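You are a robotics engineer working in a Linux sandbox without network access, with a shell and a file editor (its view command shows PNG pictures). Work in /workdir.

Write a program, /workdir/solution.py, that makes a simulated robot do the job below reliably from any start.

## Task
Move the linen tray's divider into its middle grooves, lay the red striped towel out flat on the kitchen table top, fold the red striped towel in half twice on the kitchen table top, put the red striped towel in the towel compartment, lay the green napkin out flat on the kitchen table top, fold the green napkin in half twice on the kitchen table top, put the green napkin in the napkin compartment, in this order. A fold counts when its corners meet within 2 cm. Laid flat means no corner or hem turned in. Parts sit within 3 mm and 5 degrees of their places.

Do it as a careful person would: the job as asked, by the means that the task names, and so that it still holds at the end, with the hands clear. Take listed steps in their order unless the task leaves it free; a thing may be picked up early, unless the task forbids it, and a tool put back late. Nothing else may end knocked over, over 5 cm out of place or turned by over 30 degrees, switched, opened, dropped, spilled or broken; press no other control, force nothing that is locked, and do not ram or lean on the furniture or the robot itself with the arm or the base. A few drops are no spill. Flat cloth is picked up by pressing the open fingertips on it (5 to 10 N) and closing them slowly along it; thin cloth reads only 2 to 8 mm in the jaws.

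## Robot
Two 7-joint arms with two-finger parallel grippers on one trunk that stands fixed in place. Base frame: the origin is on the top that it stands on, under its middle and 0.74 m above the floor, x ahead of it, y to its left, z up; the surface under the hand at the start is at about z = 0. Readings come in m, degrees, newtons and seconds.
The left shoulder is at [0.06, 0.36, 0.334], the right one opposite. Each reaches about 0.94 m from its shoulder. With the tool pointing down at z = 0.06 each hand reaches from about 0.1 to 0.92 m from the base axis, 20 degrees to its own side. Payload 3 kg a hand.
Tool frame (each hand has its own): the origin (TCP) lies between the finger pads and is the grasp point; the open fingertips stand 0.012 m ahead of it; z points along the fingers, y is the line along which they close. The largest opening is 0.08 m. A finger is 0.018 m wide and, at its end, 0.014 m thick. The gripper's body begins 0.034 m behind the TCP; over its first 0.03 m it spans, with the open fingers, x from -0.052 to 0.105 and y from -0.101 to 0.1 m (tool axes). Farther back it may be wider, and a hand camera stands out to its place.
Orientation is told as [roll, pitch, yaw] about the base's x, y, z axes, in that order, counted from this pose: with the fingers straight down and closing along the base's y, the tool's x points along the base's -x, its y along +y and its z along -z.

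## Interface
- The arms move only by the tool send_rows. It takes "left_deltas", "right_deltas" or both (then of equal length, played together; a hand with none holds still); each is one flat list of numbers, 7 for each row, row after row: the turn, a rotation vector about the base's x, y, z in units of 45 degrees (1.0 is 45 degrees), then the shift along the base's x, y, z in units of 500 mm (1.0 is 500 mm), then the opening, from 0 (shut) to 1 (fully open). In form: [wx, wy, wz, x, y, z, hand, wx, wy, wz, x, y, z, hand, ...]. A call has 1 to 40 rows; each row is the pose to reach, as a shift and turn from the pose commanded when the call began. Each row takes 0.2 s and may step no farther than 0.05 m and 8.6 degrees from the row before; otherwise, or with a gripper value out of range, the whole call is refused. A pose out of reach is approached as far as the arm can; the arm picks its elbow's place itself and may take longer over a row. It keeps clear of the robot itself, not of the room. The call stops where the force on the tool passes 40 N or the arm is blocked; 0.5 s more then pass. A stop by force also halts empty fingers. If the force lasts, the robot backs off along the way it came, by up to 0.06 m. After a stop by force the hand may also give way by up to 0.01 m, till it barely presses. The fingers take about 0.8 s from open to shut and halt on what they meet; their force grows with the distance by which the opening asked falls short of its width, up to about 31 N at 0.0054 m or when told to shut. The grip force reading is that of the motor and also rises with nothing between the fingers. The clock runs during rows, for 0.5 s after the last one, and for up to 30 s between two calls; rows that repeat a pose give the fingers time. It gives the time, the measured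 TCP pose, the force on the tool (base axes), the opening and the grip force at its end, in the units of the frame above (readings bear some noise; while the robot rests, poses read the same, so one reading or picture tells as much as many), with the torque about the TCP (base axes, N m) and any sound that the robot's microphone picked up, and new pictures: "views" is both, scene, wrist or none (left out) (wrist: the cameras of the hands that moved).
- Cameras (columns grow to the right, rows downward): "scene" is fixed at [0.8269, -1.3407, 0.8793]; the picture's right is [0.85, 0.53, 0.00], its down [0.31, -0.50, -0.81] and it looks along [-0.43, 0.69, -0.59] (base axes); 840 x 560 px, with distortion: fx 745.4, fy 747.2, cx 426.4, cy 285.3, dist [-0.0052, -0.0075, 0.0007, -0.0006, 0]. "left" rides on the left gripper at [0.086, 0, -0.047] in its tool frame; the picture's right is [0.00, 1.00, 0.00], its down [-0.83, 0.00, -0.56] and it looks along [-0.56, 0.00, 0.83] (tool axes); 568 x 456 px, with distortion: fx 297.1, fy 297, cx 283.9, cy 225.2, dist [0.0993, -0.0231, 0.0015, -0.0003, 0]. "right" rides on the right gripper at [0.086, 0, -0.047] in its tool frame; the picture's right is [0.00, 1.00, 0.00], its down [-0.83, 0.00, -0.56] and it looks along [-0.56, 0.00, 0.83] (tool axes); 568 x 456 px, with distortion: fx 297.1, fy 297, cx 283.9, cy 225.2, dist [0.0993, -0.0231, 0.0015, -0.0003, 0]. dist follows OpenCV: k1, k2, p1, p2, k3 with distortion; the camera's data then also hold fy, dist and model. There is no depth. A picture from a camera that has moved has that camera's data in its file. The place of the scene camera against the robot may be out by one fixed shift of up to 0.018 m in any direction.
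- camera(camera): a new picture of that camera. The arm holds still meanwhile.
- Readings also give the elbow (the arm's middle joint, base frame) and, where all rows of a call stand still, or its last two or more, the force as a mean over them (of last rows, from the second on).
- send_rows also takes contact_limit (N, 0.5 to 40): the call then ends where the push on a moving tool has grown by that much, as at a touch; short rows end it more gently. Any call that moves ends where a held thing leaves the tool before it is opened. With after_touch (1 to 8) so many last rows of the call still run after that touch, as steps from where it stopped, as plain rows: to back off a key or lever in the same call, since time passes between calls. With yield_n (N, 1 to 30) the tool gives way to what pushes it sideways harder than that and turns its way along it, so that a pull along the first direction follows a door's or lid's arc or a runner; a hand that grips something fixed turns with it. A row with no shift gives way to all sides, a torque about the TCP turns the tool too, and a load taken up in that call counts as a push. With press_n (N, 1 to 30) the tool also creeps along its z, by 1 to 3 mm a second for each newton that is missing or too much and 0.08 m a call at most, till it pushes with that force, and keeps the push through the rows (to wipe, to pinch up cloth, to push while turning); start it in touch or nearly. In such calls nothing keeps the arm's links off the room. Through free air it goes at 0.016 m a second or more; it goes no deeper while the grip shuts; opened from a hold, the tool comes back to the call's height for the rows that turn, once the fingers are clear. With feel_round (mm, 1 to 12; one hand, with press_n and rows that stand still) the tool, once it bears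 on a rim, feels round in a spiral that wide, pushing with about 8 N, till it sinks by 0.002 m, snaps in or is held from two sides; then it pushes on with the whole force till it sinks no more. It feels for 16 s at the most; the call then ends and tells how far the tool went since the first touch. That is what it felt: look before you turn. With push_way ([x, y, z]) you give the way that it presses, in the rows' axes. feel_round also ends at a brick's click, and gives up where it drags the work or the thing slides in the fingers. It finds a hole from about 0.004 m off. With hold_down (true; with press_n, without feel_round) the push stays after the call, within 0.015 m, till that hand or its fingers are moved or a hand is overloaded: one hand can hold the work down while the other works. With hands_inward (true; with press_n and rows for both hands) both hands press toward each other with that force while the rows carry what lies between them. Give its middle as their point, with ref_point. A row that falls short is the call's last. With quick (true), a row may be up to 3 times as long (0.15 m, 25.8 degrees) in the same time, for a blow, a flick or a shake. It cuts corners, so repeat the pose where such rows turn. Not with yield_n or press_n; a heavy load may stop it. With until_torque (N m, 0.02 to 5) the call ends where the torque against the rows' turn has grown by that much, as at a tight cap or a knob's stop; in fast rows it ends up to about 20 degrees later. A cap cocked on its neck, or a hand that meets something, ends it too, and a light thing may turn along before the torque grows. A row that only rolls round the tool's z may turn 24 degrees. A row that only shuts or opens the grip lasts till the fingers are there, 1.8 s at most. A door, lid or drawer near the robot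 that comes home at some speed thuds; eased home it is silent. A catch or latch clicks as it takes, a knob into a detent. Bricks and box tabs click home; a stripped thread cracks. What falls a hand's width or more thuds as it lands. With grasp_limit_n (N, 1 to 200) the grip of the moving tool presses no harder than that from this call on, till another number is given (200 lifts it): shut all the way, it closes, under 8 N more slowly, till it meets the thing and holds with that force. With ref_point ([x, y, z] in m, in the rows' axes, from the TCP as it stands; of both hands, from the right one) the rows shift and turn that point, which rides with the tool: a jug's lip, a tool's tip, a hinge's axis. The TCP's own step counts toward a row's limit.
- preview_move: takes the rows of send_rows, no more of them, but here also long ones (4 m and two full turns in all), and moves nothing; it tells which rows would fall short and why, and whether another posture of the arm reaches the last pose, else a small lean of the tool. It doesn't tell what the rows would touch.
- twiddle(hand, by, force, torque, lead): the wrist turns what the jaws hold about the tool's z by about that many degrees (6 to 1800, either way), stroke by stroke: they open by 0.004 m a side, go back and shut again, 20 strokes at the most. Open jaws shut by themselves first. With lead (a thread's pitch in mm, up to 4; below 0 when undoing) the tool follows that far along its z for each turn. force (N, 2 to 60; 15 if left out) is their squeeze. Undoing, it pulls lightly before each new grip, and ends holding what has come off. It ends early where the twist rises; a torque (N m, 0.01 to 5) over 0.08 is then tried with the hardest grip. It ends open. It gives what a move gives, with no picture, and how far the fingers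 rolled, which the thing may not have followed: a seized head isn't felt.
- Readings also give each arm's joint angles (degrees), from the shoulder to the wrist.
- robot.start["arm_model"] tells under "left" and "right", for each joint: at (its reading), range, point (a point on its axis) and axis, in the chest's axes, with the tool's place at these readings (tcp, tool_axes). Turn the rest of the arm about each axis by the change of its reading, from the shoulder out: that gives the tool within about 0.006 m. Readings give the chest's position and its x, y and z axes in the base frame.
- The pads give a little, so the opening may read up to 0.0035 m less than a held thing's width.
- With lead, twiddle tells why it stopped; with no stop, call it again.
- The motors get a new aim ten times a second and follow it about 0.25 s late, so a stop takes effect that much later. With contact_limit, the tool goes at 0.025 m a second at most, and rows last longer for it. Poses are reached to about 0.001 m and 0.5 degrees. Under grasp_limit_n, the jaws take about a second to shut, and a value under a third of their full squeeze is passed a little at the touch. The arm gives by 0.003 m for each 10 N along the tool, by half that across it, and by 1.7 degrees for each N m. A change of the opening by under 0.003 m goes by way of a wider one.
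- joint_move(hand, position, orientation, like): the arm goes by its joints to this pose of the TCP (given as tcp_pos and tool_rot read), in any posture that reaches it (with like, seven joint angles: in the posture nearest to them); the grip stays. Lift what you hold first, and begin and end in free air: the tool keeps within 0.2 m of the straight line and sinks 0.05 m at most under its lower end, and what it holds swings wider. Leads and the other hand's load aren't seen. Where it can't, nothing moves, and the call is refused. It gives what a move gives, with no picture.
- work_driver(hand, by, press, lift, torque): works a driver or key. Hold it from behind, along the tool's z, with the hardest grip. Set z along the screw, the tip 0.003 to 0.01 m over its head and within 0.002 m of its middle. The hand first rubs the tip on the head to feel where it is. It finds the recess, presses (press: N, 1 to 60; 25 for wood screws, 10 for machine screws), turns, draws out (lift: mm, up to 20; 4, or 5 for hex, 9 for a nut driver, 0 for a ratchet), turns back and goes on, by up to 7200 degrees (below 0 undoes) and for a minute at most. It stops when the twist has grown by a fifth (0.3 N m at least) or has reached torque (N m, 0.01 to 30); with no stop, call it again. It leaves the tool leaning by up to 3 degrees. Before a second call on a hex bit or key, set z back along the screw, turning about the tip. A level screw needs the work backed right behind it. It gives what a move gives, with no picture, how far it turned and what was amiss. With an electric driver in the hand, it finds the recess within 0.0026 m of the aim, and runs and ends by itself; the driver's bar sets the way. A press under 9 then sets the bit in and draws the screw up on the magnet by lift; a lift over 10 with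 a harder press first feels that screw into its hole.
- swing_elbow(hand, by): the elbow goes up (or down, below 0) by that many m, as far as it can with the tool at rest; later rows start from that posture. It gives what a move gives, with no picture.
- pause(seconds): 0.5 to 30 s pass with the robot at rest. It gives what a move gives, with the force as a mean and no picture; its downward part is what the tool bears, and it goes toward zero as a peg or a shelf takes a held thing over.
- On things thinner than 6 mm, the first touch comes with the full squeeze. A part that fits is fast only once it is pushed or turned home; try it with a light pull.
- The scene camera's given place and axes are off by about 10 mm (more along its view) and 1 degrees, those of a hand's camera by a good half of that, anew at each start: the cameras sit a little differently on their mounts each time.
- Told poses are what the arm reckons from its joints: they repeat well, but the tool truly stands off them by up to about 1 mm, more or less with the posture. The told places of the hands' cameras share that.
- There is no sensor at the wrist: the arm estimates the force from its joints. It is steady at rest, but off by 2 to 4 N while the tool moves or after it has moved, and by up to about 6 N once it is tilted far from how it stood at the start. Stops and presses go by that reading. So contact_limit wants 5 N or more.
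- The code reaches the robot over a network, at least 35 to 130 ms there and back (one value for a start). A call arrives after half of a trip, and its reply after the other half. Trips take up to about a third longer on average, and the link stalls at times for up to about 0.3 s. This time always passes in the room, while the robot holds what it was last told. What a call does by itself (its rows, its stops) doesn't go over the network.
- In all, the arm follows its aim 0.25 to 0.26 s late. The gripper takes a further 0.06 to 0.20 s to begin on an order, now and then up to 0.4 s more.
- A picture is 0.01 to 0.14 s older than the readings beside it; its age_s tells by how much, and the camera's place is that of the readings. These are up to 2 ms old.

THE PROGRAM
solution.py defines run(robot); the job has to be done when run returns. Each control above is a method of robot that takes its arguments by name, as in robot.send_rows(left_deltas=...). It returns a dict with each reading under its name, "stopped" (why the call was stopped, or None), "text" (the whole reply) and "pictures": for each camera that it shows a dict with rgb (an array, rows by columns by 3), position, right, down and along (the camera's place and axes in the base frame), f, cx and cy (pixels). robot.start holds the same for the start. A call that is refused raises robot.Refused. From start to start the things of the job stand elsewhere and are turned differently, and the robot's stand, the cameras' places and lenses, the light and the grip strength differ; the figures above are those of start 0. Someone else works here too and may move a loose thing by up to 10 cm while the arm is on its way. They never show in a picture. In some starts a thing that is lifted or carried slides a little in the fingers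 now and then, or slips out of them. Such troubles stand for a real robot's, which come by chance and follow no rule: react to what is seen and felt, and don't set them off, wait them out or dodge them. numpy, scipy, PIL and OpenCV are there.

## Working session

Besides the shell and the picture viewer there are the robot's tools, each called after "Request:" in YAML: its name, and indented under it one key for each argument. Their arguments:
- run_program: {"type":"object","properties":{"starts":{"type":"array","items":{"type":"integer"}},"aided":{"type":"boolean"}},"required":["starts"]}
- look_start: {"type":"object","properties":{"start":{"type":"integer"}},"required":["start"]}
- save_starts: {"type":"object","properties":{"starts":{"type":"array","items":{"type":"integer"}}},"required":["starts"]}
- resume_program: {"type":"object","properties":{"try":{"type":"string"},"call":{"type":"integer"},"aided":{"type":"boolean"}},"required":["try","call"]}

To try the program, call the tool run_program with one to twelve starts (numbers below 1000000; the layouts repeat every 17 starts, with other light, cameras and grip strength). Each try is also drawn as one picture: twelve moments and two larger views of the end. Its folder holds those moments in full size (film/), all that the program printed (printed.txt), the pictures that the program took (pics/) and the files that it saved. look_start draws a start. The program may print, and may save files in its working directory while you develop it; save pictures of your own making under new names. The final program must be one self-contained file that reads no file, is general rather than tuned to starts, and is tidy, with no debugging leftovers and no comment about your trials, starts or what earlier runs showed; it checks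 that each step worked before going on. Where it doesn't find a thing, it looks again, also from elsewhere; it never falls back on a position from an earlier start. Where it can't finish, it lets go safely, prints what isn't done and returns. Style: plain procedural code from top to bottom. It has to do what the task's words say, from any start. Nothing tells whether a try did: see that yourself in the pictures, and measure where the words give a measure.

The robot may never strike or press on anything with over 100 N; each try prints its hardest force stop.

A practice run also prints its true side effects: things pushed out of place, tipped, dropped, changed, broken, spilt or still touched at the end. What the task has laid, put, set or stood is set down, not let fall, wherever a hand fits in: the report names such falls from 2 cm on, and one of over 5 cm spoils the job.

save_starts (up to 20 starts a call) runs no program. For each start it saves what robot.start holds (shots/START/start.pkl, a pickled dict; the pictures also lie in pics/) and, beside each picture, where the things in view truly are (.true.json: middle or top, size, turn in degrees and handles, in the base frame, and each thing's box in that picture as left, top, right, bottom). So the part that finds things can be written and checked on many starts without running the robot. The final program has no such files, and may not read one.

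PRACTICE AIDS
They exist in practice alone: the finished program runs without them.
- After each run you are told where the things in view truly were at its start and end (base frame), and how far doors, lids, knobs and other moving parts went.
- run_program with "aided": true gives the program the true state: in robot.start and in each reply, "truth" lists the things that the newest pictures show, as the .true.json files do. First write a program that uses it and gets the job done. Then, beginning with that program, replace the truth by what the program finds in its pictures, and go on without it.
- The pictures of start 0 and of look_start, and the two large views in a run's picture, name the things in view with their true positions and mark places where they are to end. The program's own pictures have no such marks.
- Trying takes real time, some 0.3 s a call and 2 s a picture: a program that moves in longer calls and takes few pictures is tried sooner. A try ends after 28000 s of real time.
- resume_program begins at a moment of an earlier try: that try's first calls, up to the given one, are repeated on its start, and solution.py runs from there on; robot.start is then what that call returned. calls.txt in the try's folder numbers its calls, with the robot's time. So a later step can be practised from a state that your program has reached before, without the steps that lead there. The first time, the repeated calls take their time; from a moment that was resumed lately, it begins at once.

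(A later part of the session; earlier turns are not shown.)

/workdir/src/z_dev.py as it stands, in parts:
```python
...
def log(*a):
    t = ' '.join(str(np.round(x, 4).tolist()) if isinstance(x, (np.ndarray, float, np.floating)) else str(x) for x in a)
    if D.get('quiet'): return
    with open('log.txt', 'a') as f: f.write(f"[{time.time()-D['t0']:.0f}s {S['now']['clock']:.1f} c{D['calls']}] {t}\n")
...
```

```bash
cd /workdir && cat src/c_room.py; ls runs/; for k in 2 4; do echo "== $k"; python3 - <<EOF
import re
t=open('runs/006_start$k/log.txt').read()
t=re.sub(r'\n(?!\[\d+s )',' ',t); t=re.sub(r'\s{2,}',' ',t)
for l in t.split('\n'):
    if re.search(r'elbow|RESHUT|seat|mount|still there|pressed|taut from',l): continue
    print(l[:330])
EOF
done
```

```text
# ---------------------------------------------------------------- seeing the table and the tray

TRAY_LENGTH, TRAY_WIDTH, TRAY_RIM, TRAY_FLOOR = 0.424, 0.276, 0.055, 0.006
DIVIDER_TOP = 0.084


def table_edge(pic, box, axis):
    """Where an edge of the table crosses a box: its x (axis 0) or its y (axis 1)."""
    rgb, seen = redraw(pic, grid(box, 0))
    hue, saturation, _ = colours(rgb)
    pale = np.ma.median(np.ma.array(hue / 10 - saturation / 0.2, mask=~seen), axis=1 - axis)
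    wood = np.ma.array(wooden(pic, rgb), mask=~seen).mean(axis=1 - axis)
    inner, outer = (np.s_[:-6], np.s_[6:]) if box[2 * axis] > 0 else (np.s_[6:], np.s_[:-6])
    step = (np.ma.minimum(pale[outer] - pale[inner], 3) * wood[inner] * (1 - wood[outer])).filled(0)
    if step.max() < 0.1:
        raise Trouble('an edge of the table was not found')
    return box[2 * axis] + (np.argmax(step) + 3) * MM


def in_tray(tray, along, sideways, z):
    """Points given in the tray's own axes."""
    along, sideways, z = np.broadcast_arrays(along, sideways, z)
    xy = tray['middle'] + along[..., None] * tray['along'] + sideways[..., None] * across(tray['along'])
    return np.concatenate([xy, z[..., None]], -1)


def over_tray(p, margin=0.0):
    d = np.asarray(p)[..., :2] - S['tray']['middle']
    along = S['tray']['along']
    return (np.abs(d @ along) < TRAY_LENGTH / 2 + margin) & (np.abs(d @ across(along)) < TRAY_WIDTH / 2 + margin)


def lightness(pic, points):
    rgb, seen = redraw(pic, points)
    return np.log(rgb[..., 1] + 6), seen


def rim_fit(pic, middle, angle, reach, cell):
    """The best place near middle for the tray's light rim at one angle, and how well it fits."""
    tray = {'middle': middle, 'along': toward(angle)}
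    m, n, r = [int(round(size / cell)) for size in (TRAY_LENGTH / 2, TRAY_WIDTH / 2, reach)]
    i, j = np.ogrid[-m - r - 4:m + r + 5, -n - r - 4:n + r + 5]
    light, seen = lightness(pic, in_tray(tray, i * cell, j * cell, TRAY_RIM))
    di, dj = [np.clip(d * MM / cell, -0.03, 0.03) * morph(seen, cv2.MORPH_ERODE, 3) for d in np.gradient(blur(light, 1))]
    di, dj = cv2.blur(di.astype(np.float32), (2 * n + 1, 1)), cv2.blur(dj.astype(np.float32), (1, 2 * m + 1))
    i, j = np.ogrid[m + 4:m + 2 * r + 5, n + 4:n + 2 * r + 5]
    fit = blur(di[i - m, j] - di[i + m, j] + dj[i, j - n] - dj[i, j + n], 0.7) / 0.12
    a, b = np.unravel_index(np.argmax(fit), fit.shape)
    return float(fit[a, b]), angle, in_tray(tray, (a - r) * cell, (b - r) * cell, 0.0)[:2]


def see_tray(pic):
    """The tray's middle and its long direction, or None."""
    fit, angle, middle = max((rim_fit(pic, pic['position'][:2], a, 0.16, 2 * MM) for a in range(-44, 45, 2)), key=lambda f: f[0])
    fit, angle, middle = max((rim_fit(pic, middle, angle + a, 0.006, MM) for a in np.arange(-2, 2.1, 0.25)), key=lambda f: f[0])
    log('tray', fit, angle, middle)
    return {'middle': middle, 'along': toward(angle)} if fit > 0.45 else None


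def trough(values, offsets, width):
    """The offset of the trough that runs through a grid of values (a row for each offset), and its depth."""
    profile = np.median(values, axis=1)
    cells = int(width / (offsets[1] - offsets[0]))
    smooth = np.convolve(profile, np.ones(cells) / cells, 'same')
    contrast = np.minimum(np.roll(smooth, cells), np.roll(smooth, -cells)) - smooth
    k = 2 * cells + np.argmax(contrast[2 * cells:-2 * cells])
    near = np.s_[k - cells:k + cells + 1]
    weight = np.clip((smooth[k] + contrast[k] - profile[near]) / max(contrast[k], 1e-3) - 0.3, 1e-6, 0.4)
    return float(weight @ offsets[near] / weight.sum()), float(contrast[k])


def see_grooves(pic, tray):
    """The tray's place, refined on its pair of middle grooves; None if they do not show."""
    offsets = np.arange(-0.03, 0.03, 0.00025)
    ends = []
    for side in (-1, 1):
        wall = side * (TRAY_WIDTH / 2 - 0.009)
        light, _ = lightness(pic, in_tray(tray, offsets[:, None], wall, np.linspace(0.025, 0.05, 12)))
        offset, contrast = trough(light, offsets, 0.007)
        log('groove', offset, contrast)
        if contrast < 0.12:
            return None
        ends.append(in_tray(tray, offset, wall, 0.0)[:2])
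    return {'middle': (ends[0] + ends[1]) / 2, 'along': -across(unit(ends[1] - ends[0]))}


def see_divider(pic, tray):
    """Roughly how far along the tray the divider stands: where it is much redder than the tray."""
    offsets = np.arange(-TRAY_LENGTH / 2, TRAY_LENGTH / 2, MM)
    rgb, _ = redraw(pic, in_tray(tray, offsets[:, None], np.linspace(-0.1, 0.1, 40), DIVIDER_TOP - 0.004))
    hue = np.median(colours(rgb)[0], axis=1)
    brown = np.flatnonzero(hue < 0.6 * hue.min() + 0.4 * np.median(hue))
    log('divider', offsets[brown[[0, -1]]], np.median(hue) - hue.min())
    if np.median(hue) - hue.min() < 5:
        return None
    eye = (pic['position'][:2] - tray['middle']) @ tray['along']
    ends = offsets[brown[[0, -1]]] + [0.003, -0.003]
    return float(ends[np.argmax(np.abs(ends - eye))])


def see_divider_edge(pic, tray, rough):
    """From straight above: how far along the tray the divider's top edge is, or None."""
    offsets = np.arange(rough - 0.025, rough + 0.025, 0.00025)
    rgb, _ = redraw(pic, in_tray(tray, offsets[:, None], np.linspace(-0.04, 0.04, 40), DIVIDER_TOP))
    offset, contrast = trough(colours(rgb)[0], offsets, 0.006)
    log('divider edge', offset, contrast)
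    return offset if contrast > 3 else None


def word_match(ink, word):
    """How much a patch of ink, with its line running along the rows, looks like a word."""
    page = cv2.putText(np.zeros((90, 400), np.uint8), word, (10, 70), cv2.FONT_HERSHEY_SIMPLEX, 2, 255, 7)
    x, y, w, h = cv2.boundingRect(page)
    page = blur(cv2.resize(page[y:y + h, x:x + w], ink.shape[::-1], interpolation=cv2.INTER_AREA), 1.5)
    return max(np.corrcoef(blur(ink, 1.5).ravel(), view.ravel())[0, 1] for view in (page, page[::-1, ::-1]))


def read_labels(pic, tray):
    """For each cloth, the half of the tray that bears its label: 1 for the far one, -1 for the near one."""
    votes = 0
    for half in (-1, 1):
        along, sideways = np.meshgrid(half * 0.055 + np.arange(-0.04, 0.04, MM), np.arange(-0.11, 0.11, MM), indexing='ij')
        light = blur(lightness(pic, in_tray(tray, along, sideways, TRAY_FLOOR))[0], 0.7)
        ink = cv2.morphologyEx(light, cv2.MORPH_BLACKHAT, np.ones((9, 9), np.uint8))
        x, y, w, h = cv2.boundingRect(morph(ink > 0.4 * np.percentile(ink, 98), cv2.MORPH_OPEN, 1).astype(np.uint8))
        ink = np.minimum(ink[y:y + h, x:x + w], 0.6 * np.percentile(ink, 98))
        votes += half * (word_match(ink, 'TOWELS') - word_match(ink, 'NAPKINS'))
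        log('label', half, w, h, word_match(ink, 'TOWELS'), word_match(ink, 'NAPKINS'))
    return {'towel': 1 if votes > 0 else -1, 'napkin': -1 if votes > 0 else 1}
002_start0
003_start0
003_start1
003_start2
003_start3
004_start0
004_start1
004_start10
004_start11
004_start12
004_start14
004_start15
004_start16
004_start3
004_start4
004_start7
004_start8
005_start0
005_start1
005_start10
005_start11
005_start2
005_start3
005_start4
005_start5
005_start6
005_start7
005_start8
005_start9
006_start0
006_start1
006_start10
006_start11
006_start2
006_start3
006_start4
006_start5
006_start6
006_start7
006_start8
006_start9
== 2
[0s 0.0 c0] lane {'lane': 2, 'cloth': 'towel', 'opening': 0.028, 'wipe': False, 'carry': -1}
[37s 15.4 c11] table {'front': np.float64(0.608), 'left': np.float64(0.537), 'right': np.float64(-0.902)} {'left': (29.78605778546968, 0.7309629917144775), 'right': (27.88697931510457, 0.7390179634094238)}
[40s 15.4 c12] tray 0.8183 0.0 [0.3546, -0.0965]
[40s 15.4 c12] groove -0.0005 0.7982
[40s 15.4 c12] groove -0.0005 0.2471
[40s 15.4 c12] divider [-0.113, -0.091] 9.0487
[46s 17.9 c14] divider edge -0.111 7.6274
[49s 20.4 c16] div grip L [0.243, -0.097, 0.068] [0, 0, -89] F[-1, -1, 0] w0.0058 g41 q[50, 21, 15, 138, -14, 22, -11]
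[62s 26.6 c19] !! stopped in row 2 (left hand): the force on the tool changed by as much as was asked; the commanded pose now li [] L [0.353, -0.096, 0.068] [0, 0, -90] F[0, 0, -1] w0.0058 g41 q[42, 26, 13, 127, -13, 26, -23]
[72s 30.3 c23] tray 0.784 0.0 [0.3531, -0.0948]
[72s 30.3 c23] groove -0.0104 0.2304
[72s 30.3 c23] groove -0.0078 0.1113
[72s 30.3 c23] divider [-0.002, 0.002] 8.5913
[72s 30.3 c23] label -1 152 25 0.0315 0.7852
[72s 30.3 c23] label 1 154 27 0.8165 0.102
[82s 36.2 c26] RECT [[0.1095, -0.8339], [0.3364, -0.801], [0.2368, -0.6105], [0.1152, -0.6284]] [0.0235, 0.0154, 0.0025, 0.0307] 0.0365 0.2103 0.1761 0.0344 (array([[ 0.272, -0.824, 0.003], [ 0.265, -0.71 , 0.002], [ 0.262, -0.61 , 0.001], [ 0.102, -0.802, 0.001]]), 0.27)
[82s 36.2 c26] hems [] (array([[ 0.272, -0.824, 0.003], [ 0.265, -0.71 , 0.002], [ 0.262, -0.61 , 0.001], [ 0.102, -0.802, 0.001]]), 0.27)
[82s 36.2 c26] edge spot 0.7086 [0.2545, -0.6175, 0.014] -55.9828 [[0.272, -0.824, 0.003], [0.265, -0.71, 0.002], [0.262, -0.61, 0.001], [0.102, -0.802, 0.001]]
[99s 42.3 c31] !! stopped in row 5 (right hand): the force on the tool passed its limit at 40 N (the readings are from after the [] R [0.255, -0.619, 0.014] [0, 0, -56] F[-1, 0, 0] w0.0274 g2 q[-51, 18, 0, 165, 5, -4, -1]
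[105s 43.5 c32] PINCH MISS R [0.255, -0.619, 0.015] [0, 0, -56] F[-1, -1, 1] w0.0 g31 q[-51, 18, 0, 165, 5, -3, -1]
[116s 46.0 c34] TROUBLE the towel could not be pinched up L [0.459, 0.64, 0.3] [0, 0, -60] F[1, 1, 0] w0.0796 g0 q[12, -11, -46, 132, -10, 56, -87] R [0.255, -0.618, 0.064] [0, 0, -56] F[0, -2, -2] w0.0281 g0 q[-47, 4, -4, 168, 3, 6, 0]
[124s 49.7 c38] RECT [[0.0952, -0.8302], [0.3507, -0.7985], [0.2562, -0.6032], [0.0984, -0.6167]] [0.0303, 0.021, 0.0065, 0.0484] 0.0354 0.2153 0.2079 0.0382 (array([[ 0.272, -0.824, 0.003], [ 0.265, -0.71 , 0.002], [ 0.262, -0.609, 0.001], [ 0.084, -0.798, 0.001]]), 0.29)
[124s 49.7 c38] hems [] (array([[ 0.272, -0.824, 0.003], [ 0.265, -0.71 , 0.002], [ 0.262, -0.609, 0.001], [ 0.084, -0.798, 0.001]]), 0.29)
[124s 49.7 c38] edge spot 0.8201 [0.3198, -0.8024, 0.014] 35.4447 [[0.272, -0.824, 0.003], [0.265, -0.71, 0.002], [0.262, -0.609, 0.001], [0.084, -0.798, 0.001]]
[163s 59.5 c44] PINCH MISS R [0.319, -0.802, 0.018] [0, 0, 35] F[-1, 1, 8] w0.0 g32 q[-57, 30, -1, 132, 2, 17, -97]
[178s 63.1 c46] TROUBLE the towel could not be pinched up L [0.459, 0.639, 0.301] [0, 0, -60] F[0, 0, 0] w0.0796 g0 q[12, -11, -46, 132, -10, 56, -87] R [0.319, -0.802, 0.065] [0, 0, 35] F[-1, -2, -1] w0.0281 g0 q[-57, 22, -2, 134, 2, 22, -96]
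[188s 68.3 c50] RECT [[0.0726, -0.817], [0.335, -0.8336], [0.3112, -0.6107], [0.1367, -0.6003]] [0.0298, 0.0156, 0.0521, 0.0266] 0.0635 0.2251 0.2188 0.0407 (array([[ 0.281, -0.843, 0.016], [ 0.264, -0.712, 0.002], [ 0.262, -0.606, 0.001], [ 0.084, -0.798, 0.001]]), 0.31)
[188s 68.3 c50] hems [] (array([[ 0.281, -0.843, 0.016], [ 0.264, -0.712, 0.002], [ 0.262, -0.606, 0.001], [ 0.084, -0.798, 0.001]]), 0.31)
[188s 68.3 c50] edge spot 0.9877 [0.2841, -0.8309, 0.014] -24.2592 [[0.281, -0.843, 0.016], [0.264, -0.712, 0.002], [0.262, -0.606, 0.001], [0.084, -0.798, 0.001]]
[225s 76.4 c56] PINCH ok R [0.284, -0.832, 0.018] [0, 0, -24] F[0, 0, 7] w0.0018 g40 q[-58, 31, -5, 130, 8, 18, -47]
[304s 89.2 c61] HANG 0.531 R [0.478, 0.222, 0.636] [-3, -33, 60] F[0, 0, 0] w0.0018 g40 q[13, 22, 57, 65, -25, 67, 5] [[0.476, 0.222, 0.633], [0.482, 0.281, 0.333], [0.487, 0.215, 0.094], [0.411, 0.238, 0.221]]
[338s 95.4 c66] TIP 0.0007 [0.5026, 0.2326, 0.2431] [0.5066, 0.2274, 0.2592] [[0.477, 0.222, 0.777], [0.448, 0.266, 0.485], [0.501, 0.239, 0.244], [0.452, 0.187, 0.373]] R [0.478, 0.222, 0.781] [-9, -59, 65] F[-2, -1, -1] w0.0018 g40 q[10, 19, 60, 62, -27, 48, 6]
[358s 99.5 c69] air L [0.506, 0.221, 0.26] [-5, -85, -80] F[0, 3, 0] w0.0796 g0 q[48, 11, -57, 142, 89, 96, -148] [[0.477, 0.222, 0.777], [0.447, 0.265, 0.485], [0.502, 0.235, 0.244], [0.452, 0.183, 0.373]]
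[364s 101.1 c70] AIR MISS L [0.506, 0.221, 0.261] [2, -84, -87] F[1, 2, 0] w0.0 g32 q[48, 11, -57, 142, 89, 96, -149]
[405s 109.4 c76] TIP 0.0158 [0.4909, 0.174, 0.2241] [0.4985, 0.1955, 0.2527] [[0.48, 0.222, 0.778], [0.434, 0.231, 0.484], [0.486, 0.248, 0.244], [0.486, 0.174, 0.367]] R [0.479, 0.222, 0.781] [-51, -37, 118] F[0, -1, 0] w0.0018 g40 q[7, 20, 64, 61, -31, 49, -32]
[435s 116.2 c81] TIP 0.0007 [0.5112, 0.201, 0.2483] [0.5129, 0.195, 0.2658] [[0.48, 0.223, 0.78], [0.466, 0.25, 0.48], [0.509, 0.224, 0.252], [0.45, 0.186, 0.364]] R [0.478, 0.223, 0.782] [-59, -3, 142] F[0, -3, -1] w0.0018 g40 q[5, 23, 71, 60, -38, 51, -70]
[452s 120.3 c84] air L [0.514, 0.19, 0.266] [-2, -84, -82] F[2, 2, 0] w0.0799 g0 q[93, -58, -92, 145, 48, 35, -129] [[0.48, 0.223, 0.78], [0.465, 0.249, 0.48], [0.509, 0.22, 0.252], [0.451, 0.183, 0.365]]
[457s 121.9 c85] AIR MISS L [0.513, 0.189, 0.266] [0, -85, -84] F[1, 2, 0] w0.0 g32 q[93, -59, -93, 145, 48, 36, -130]
[461s 123.0 c86] TROUBLE the hanging tip of the towel could not be taken L [0.502, 0.315, 0.222] [0, -84, -84] F[2, 3, 0] w0.0796 g0 q[82, -55, -103, 142, 35, 53, -129] R [0.478, 0.223, 0.781] [-59, -3, 142] F[0, 0, 0] w0.0018 g39 q[5, 24, 71, 60, -38, 51, -70]
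[502s 133.8 c90] Traceback (most recent call last): File "solution.py", line 1338, in run do_cloth(D['cloth']) ~~~~~~~~^^^^^^^^^^^^ File "solution.py", line 1310, in do_cloth shape = lay_out(cloth) File "solution.py", line 1201, in lay_out raise Trouble(f'the {cloth} could not be laid flat') <run_path>.Trouble: the towel could n
== 4
[0s 0.0 c0] lane {'lane': 4, 'cloth': 'towel', 'opening': 0.036, 'wipe': True, 'carry': -1}
[42s 17.8 c11] table {'front': np.float64(0.606), 'left': np.float64(0.536), 'right': np.float64(-0.898)} {'left': (31.37471488616962, 0.7052096724510193), 'right': (31.91234067923894, 0.6828237771987915)}
[45s 17.8 c12] tray 0.7053 0.25 [0.3534, -0.0961]
[45s 17.8 c12] groove -0.0002 0.6345
[45s 17.8 c12] groove -0.0008 0.2403
[45s 17.8 c12] divider [-0.112, -0.093] 9.7517
[51s 20.6 c14] divider edge -0.1101 8.4282
[55s 24.2 c16] div grip L [0.243, -0.096, 0.068] [0, 0, -89] F[0, 0, 1] w0.0059 g30 q[48, 21, 17, 138, -17, 22, -9]
[70s 30.6 c19] !! stopped in row 2 (left hand): the force on the tool changed by as much as was asked; the commanded pose now li [] L [0.352, -0.097, 0.068] [0, 0, -89] F[0, 1, 1] w0.0059 g30 q[40, 26, 15, 127, -15, 26, -21]
[79s 34.6 c23] tray 0.7485 0.25 [0.3518, -0.0943]
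[79s 34.6 c23] groove -0.0103 0.177
[79s 34.6 c23] groove 0.0062 0.1215
[79s 34.6 c23] divider [-0.212, 0.004] 5.2511
[85s 37.6 c25] divider edge -0.2201 0.1368
[90s 39.5 c27] tray 0.7245 0.25 [0.3538, -0.0951]
[90s 39.5 c27] groove -0.0116 0.1695
[90s 39.5 c27] groove -0.0083 0.0798
[90s 39.5 c27] divider [-0.004, 0.001] 9.1048
[90s 39.5 c27] label -1 152 25 0.046 0.8121
[90s 39.5 c27] label 1 154 27 0.8379 0.094
[105s 48.1 c32] RECT [[0.0056, -0.6874], [0.203, -0.8095], [0.3269, -0.6344], [0.1442, -0.5142]] [0.0166, 0.0246, 0.1016, 0.0191] 0.0788 0.2182 0.2254 0.0366 (array([[ 0.186, -0.796, 0.011], [ 0.218, -0.662, 0.001], [ 0.224, -0.55 , 0.001], [ 0.007, -0.657, 0.001]]), 0.27)
[105s 48.1 c32] hems [] (array([[ 0.186, -0.796, 0.011], [ 0.218, -0.662, 0.001], [ 0.224, -0.55 , 0.001], [ 0.007, -0.657, 0.001]]), 0.27)
[105s 48.1 c32] edge spot 0.5368 [0.2103, -0.5572, 0.014] -62.6416 [[0.186, -0.796, 0.011], [0.218, -0.662, 0.001], [0.224, -0.55, 0.001], [0.007, -0.657, 0.001]]
[125s 54.9 c37] !! stopped in row 5 (right hand): the force on the tool passed its limit at 40 N (the readings are from after the [] R [0.21, -0.555, 0.016] [0, 11, -63] F[1, 2, 0] w0.0355 g0 q[-48, 12, 0, 171, 15, 8, -1]
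[141s 57.3 c38] !! stopped in row 1 (right hand): the force on the tool passed its limit at 40 N (the readings are from after the [] R [0.21, -0.556, 0.016] [0, 11, -63] F[2, 0, 1] w0.0 g22 q[-48, 12, 0, 171, 16, 7, -2]
[141s 57.3 c38] PINCH MISS R [0.21, -0.556, 0.016] [0, 11, -63] F[2, 0, 1] w0.0 g22 q[-48, 12, 0, 171, 16, 7, -2]
[154s 60.8 c40] TROUBLE the towel could not be pinched up L [0.46, 0.64, 0.3] [0, 0, -59] F[0, 0, 0] w0.0796 g0 q[9, -11, -42, 132, -9, 55, -87] R [0.211, -0.557, 0.066] [-2, 15, -63] F[1, -1, -1] w0.0359 g0 q[-40, -2, -12, 171, -1, 26, 11]
[162s 64.7 c44] RECT [[0.0059, -0.6871], [0.2045, -0.808], [0.3267, -0.6254], [0.1438, -0.5078]] [0.0167, 0.0262, 0.1058, 0.02] 0.0791 0.223 0.225 0.0377 (array([[ 0.186, -0.796, 0.011], [ 0.218, -0.662, 0.001], [ 0.227, -0.546, 0.001], [ 0.007, -0.657, 0.001]]), 0.28)
[162s 64.7 c44] hems [] (array([[ 0.186, -0.796, 0.011], [ 0.218, -0.662, 0.001], [ 0.227, -0.546, 0.001], [ 0.007, -0.657, 0.001]]), 0.28)
[162s 64.7 c44] edge spot 0.6329 [0.0195, -0.6566, 0.014] -102.7176 [[0.186, -0.796, 0.011], [0.218, -0.662, 0.001], [0.227, -0.546, 0.001], [0.007, -0.657, 0.001]]
[182s 71.5 c49] !! stopped in row 5 (right hand): the force on the tool passed its limit at 40 N (the readings are from after the [] R [0.02, -0.656, 0.014] [0, 0, -102] F[0, 0, -1] w0.0289 g0 q[-95, 18, 11, 163, 62, -3, -44]
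[186s 72.1 c50] !! stopped in row 1 (right hand): the force on the tool passed its limit at 40 N (the readings are from after the [] R [0.02, -0.656, 0.014] [0, 0, -102] F[1, 3, 13] w0.0191 g0 q[-96, 19, 12, 163, 62, -3, -45]
[191s 73.0 c51] PINCH ok R [0.02, -0.656, 0.014] [0, 0, -102] F[1, 0, -1] w0.0016 g30 q[-95, 18, 11, 163, 62, -3, -44]
[282s 87.7 c57] HANG 0.571 R [0.476, 0.22, 0.636] [-3, -31, 60] F[1, 1, 0] w0.0016 g30 q[28, 19, 35, 62, -14, 69, 0] [[0.473, 0.182, 0.231], [0.54, 0.278, 0.114], [0.426, 0.238, 0.332], [0.479, 0.224, 0.631]]
[320s 94.5 c62] TIP 0.0032 [0.5003, 0.251, 0.3063] [0.499, 0.2526, 0.3224] [[0.496, 0.199, 0.428], [0.499, 0.289, 0.311], [0.426, 0.209, 0.53], [0.479, 0.227, 0.82]] R [0.476, 0.221, 0.821] [-15, -69, 70] F[1, 1, 0] w0.0016 g30 q[26, 12, 35, 63, -14, 35, 1]
[342s 98.9 c65] air L [0.498, 0.247, 0.324] [0, -85, -84] F[3, 0, 1] w0.0796 g0 q[47, -5, -59, 143, 78, 87, -140] [[0.49, 0.196, 0.427], [0.505, 0.269, 0.312], [0.423, 0.216, 0.531], [0.48, 0.227, 0.82]]
[348s 100.6 c66] AIR MISS L [0.499, 0.247, 0.325] [-1, -84, -83] F[2, 2, 1] w0.0 g24 q[50, -6, -61, 143, 78, 86, -139]
[389s 109.2 c72] TIP 0.0259 [0.4491, 0.176, 0.2974] [0.4481, 0.1765, 0.3189] [[0.488, 0.215, 0.42], [0.458, 0.276, 0.305], [0.428, 0.194, 0.53], [0.479, 0.226, 0.819]] R [0.476, 0.221, 0.821] [-63, -41, 125] F[0, 2, 0] w0.0016 g30 q[22, 13, 39, 63, -16, 36, -38]
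[419s 116.4 c77] TIP 0.0188 [0.4361, 0.1358, 0.2911] [0.439, 0.1432, 0.3132] [[0.467, 0.194, 0.41], [0.49, 0.277, 0.296], [0.412, 0.215, 0.536], [0.479, 0.226, 0.819]] R [0.476, 0.22, 0.822] [-69, -3, 142] F[0, 1, 0] w0.0016 g30 q[19, 14, 44, 63, -19, 37, -76]
[419s 116.4 c77] TROUBLE the hanging tip of the towel could not be taken L [0.476, 0.402, 0.366] [0, -32, -89] F[0, -1, 0] w0.08 g0 q[41, -33, -52, 136, 6, 68, -97] R [0.476, 0.22, 0.822] [-69, -3, 142] F[0, 1, 0] w0.0016 g30 q[19, 14, 44, 63, -19, 37, -76]
[464s 132.0 c84] RECT [[0.35, 0.2265], [0.5409, 0.1751], [0.6014, 0.4533], [0.4496, 0.5176]] [0.0274, 0.0511, 0.0186, 0.0123] 0.0376 0.2962 0.1813 0.0477 (array([[0.478, 0.337, 0.001], [0.532, 0.4 , 0.001], [0.405, 0.314, 0.002], [0.378, 0.215, 0.008]]), 0.35)
[464s 132.0 c84] hems [] (array([[0.478, 0.337, 0.001], [0.532, 0.4 , 0.001], [0.405, 0.314, 0.002], [0.378, 0.215, 0.008]]), 0.35)
[469s 136.9 c86] edge spot 0.309 [0.3871, 0.2215, 0.014] 119.6774 [[0.478, 0.337, 0.001], [0.532, 0.4, 0.001], [0.405, 0.314, 0.002], [0.378, 0.215, 0.008]]
[493s 146.9 c92] PINCH ok R [0.388, 0.223, 0.014] [0, 0, 119] F[1, 0, 10] w0.002 g27 q[37, 52, 25, 95, -31, 39, -41]
[536s 158.1 c97] HANG 0.553 R [0.477, 0.221, 0.636] [-3, -32, 60] F[0, 2, 0] w0.002 g27 q[31, 18, 31, 63, -12, 69, 0] [[0.495, 0.194, 0.253], [0.511, 0.28, 0.13], [0.43, 0.231, 0.334], [0.477, 0.222, 0.63]]
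[561s 164.9 c102] TIP 0.0071 [0.485, 0.2528, 0.3089] [0.4842, 0.2541, 0.3254] [[0.516, 0.206, 0.434], [0.484, 0.286, 0.311], [0.447, 0.203, 0.513], [0.478, 0.226, 0.798]] R [0.476, 0.221, 0.803] [-12, -65, 67] F[0, 1, -1] w0.002 g27 q[28, 12, 31, 64, -11, 39, 0]
[577s 169.3 c105] air L [0.484, 0.249, 0.327] [-1, -85, -83] F[1, 1, 0] w0.08 g0 q[46, -10, -57, 146, 76, 83, -139] [[0.509, 0.2, 0.433], [0.491, 0.267, 0.311], [0.442, 0.208, 0.514], [0.479, 0.226, 0.798]]
[583s 171.1 c106] AIR MISS L [0.484, 0.249, 0.327] [0, -85, -84] F[3, 0, -1] w0.0 g23 q[46, -10, -58, 146, 76, 83, -139]
[613s 179.9 c112] TIP 0.0218 [0.4297, 0.1947, 0.299] [0.4312, 0.2004, 0.3209] [[0.511, 0.214, 0.425], [0.443, 0.273, 0.303], [0.445, 0.192, 0.508], [0.48, 0.224, 0.798]] R [0.476, 0.221, 0.803] [-58, -40, 122] F[0, 2, 0] w0.002 g27 q[25, 12, 35, 64, -13, 39, -39]
[639s 187.2 c117] TIP 0.0121 [0.443, 0.1202, 0.2826] [0.4463, 0.1311, 0.305] [[0.47, 0.202, 0.405], [0.493, 0.265, 0.29], [0.41, 0.198, 0.539], [0.482, 0.224, 0.799]] R [0.476, 0.221, 0.803] [-65, -3, 142] F[0, 2, 0] w0.002 g27 q[22, 13, 39, 63, -15, 40, -78]
[655s 191.4 c120] air L [0.447, 0.125, 0.301] [-1, -84, -83] F[1, 1, 0] w0.0796 g0 q[93, -67, -80, 157, 54, 19, -130] [[0.5, 0.219, 0.406], [0.488, 0.24, 0.352], [0.431, 0.167, 0.535], [0.482, 0.224, 0.799]]
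[661s 193.0 c121] AIR MISS L [0.448, 0.125, 0.301] [2, -85, -87] F[0, 0, 0] w0.0 g20 q[93, -67, -81, 157, 54, 20, -130]
[665s 194.2 c122] TROUBLE the hanging tip of the towel could not be taken L [0.435, 0.251, 0.256] [-3, -85, -81] F[1, 1, 1] w0.08 g0 q[71, -59, -90, 158, 38, 43, -127] R [0.476, 0.221, 0.803] [-65, -3, 142] F[0, 0, 0] w0.002 g27 q[22, 13, 39, 63, -15, 40, -78]
[703s 205.3 c126] Traceback (most recent call last): File "solution.py", line 1338, in run do_cloth(D['cloth']) ~~~~~~~~^^^^^^^^^^^^ File "solution.py", line 1310, in do_cloth shape = lay_out(cloth) File "solution.py", line 1201, in lay_out raise Trouble(f'the {cloth} could not be laid flat') <run_path>.Trouble: the towel could 
```

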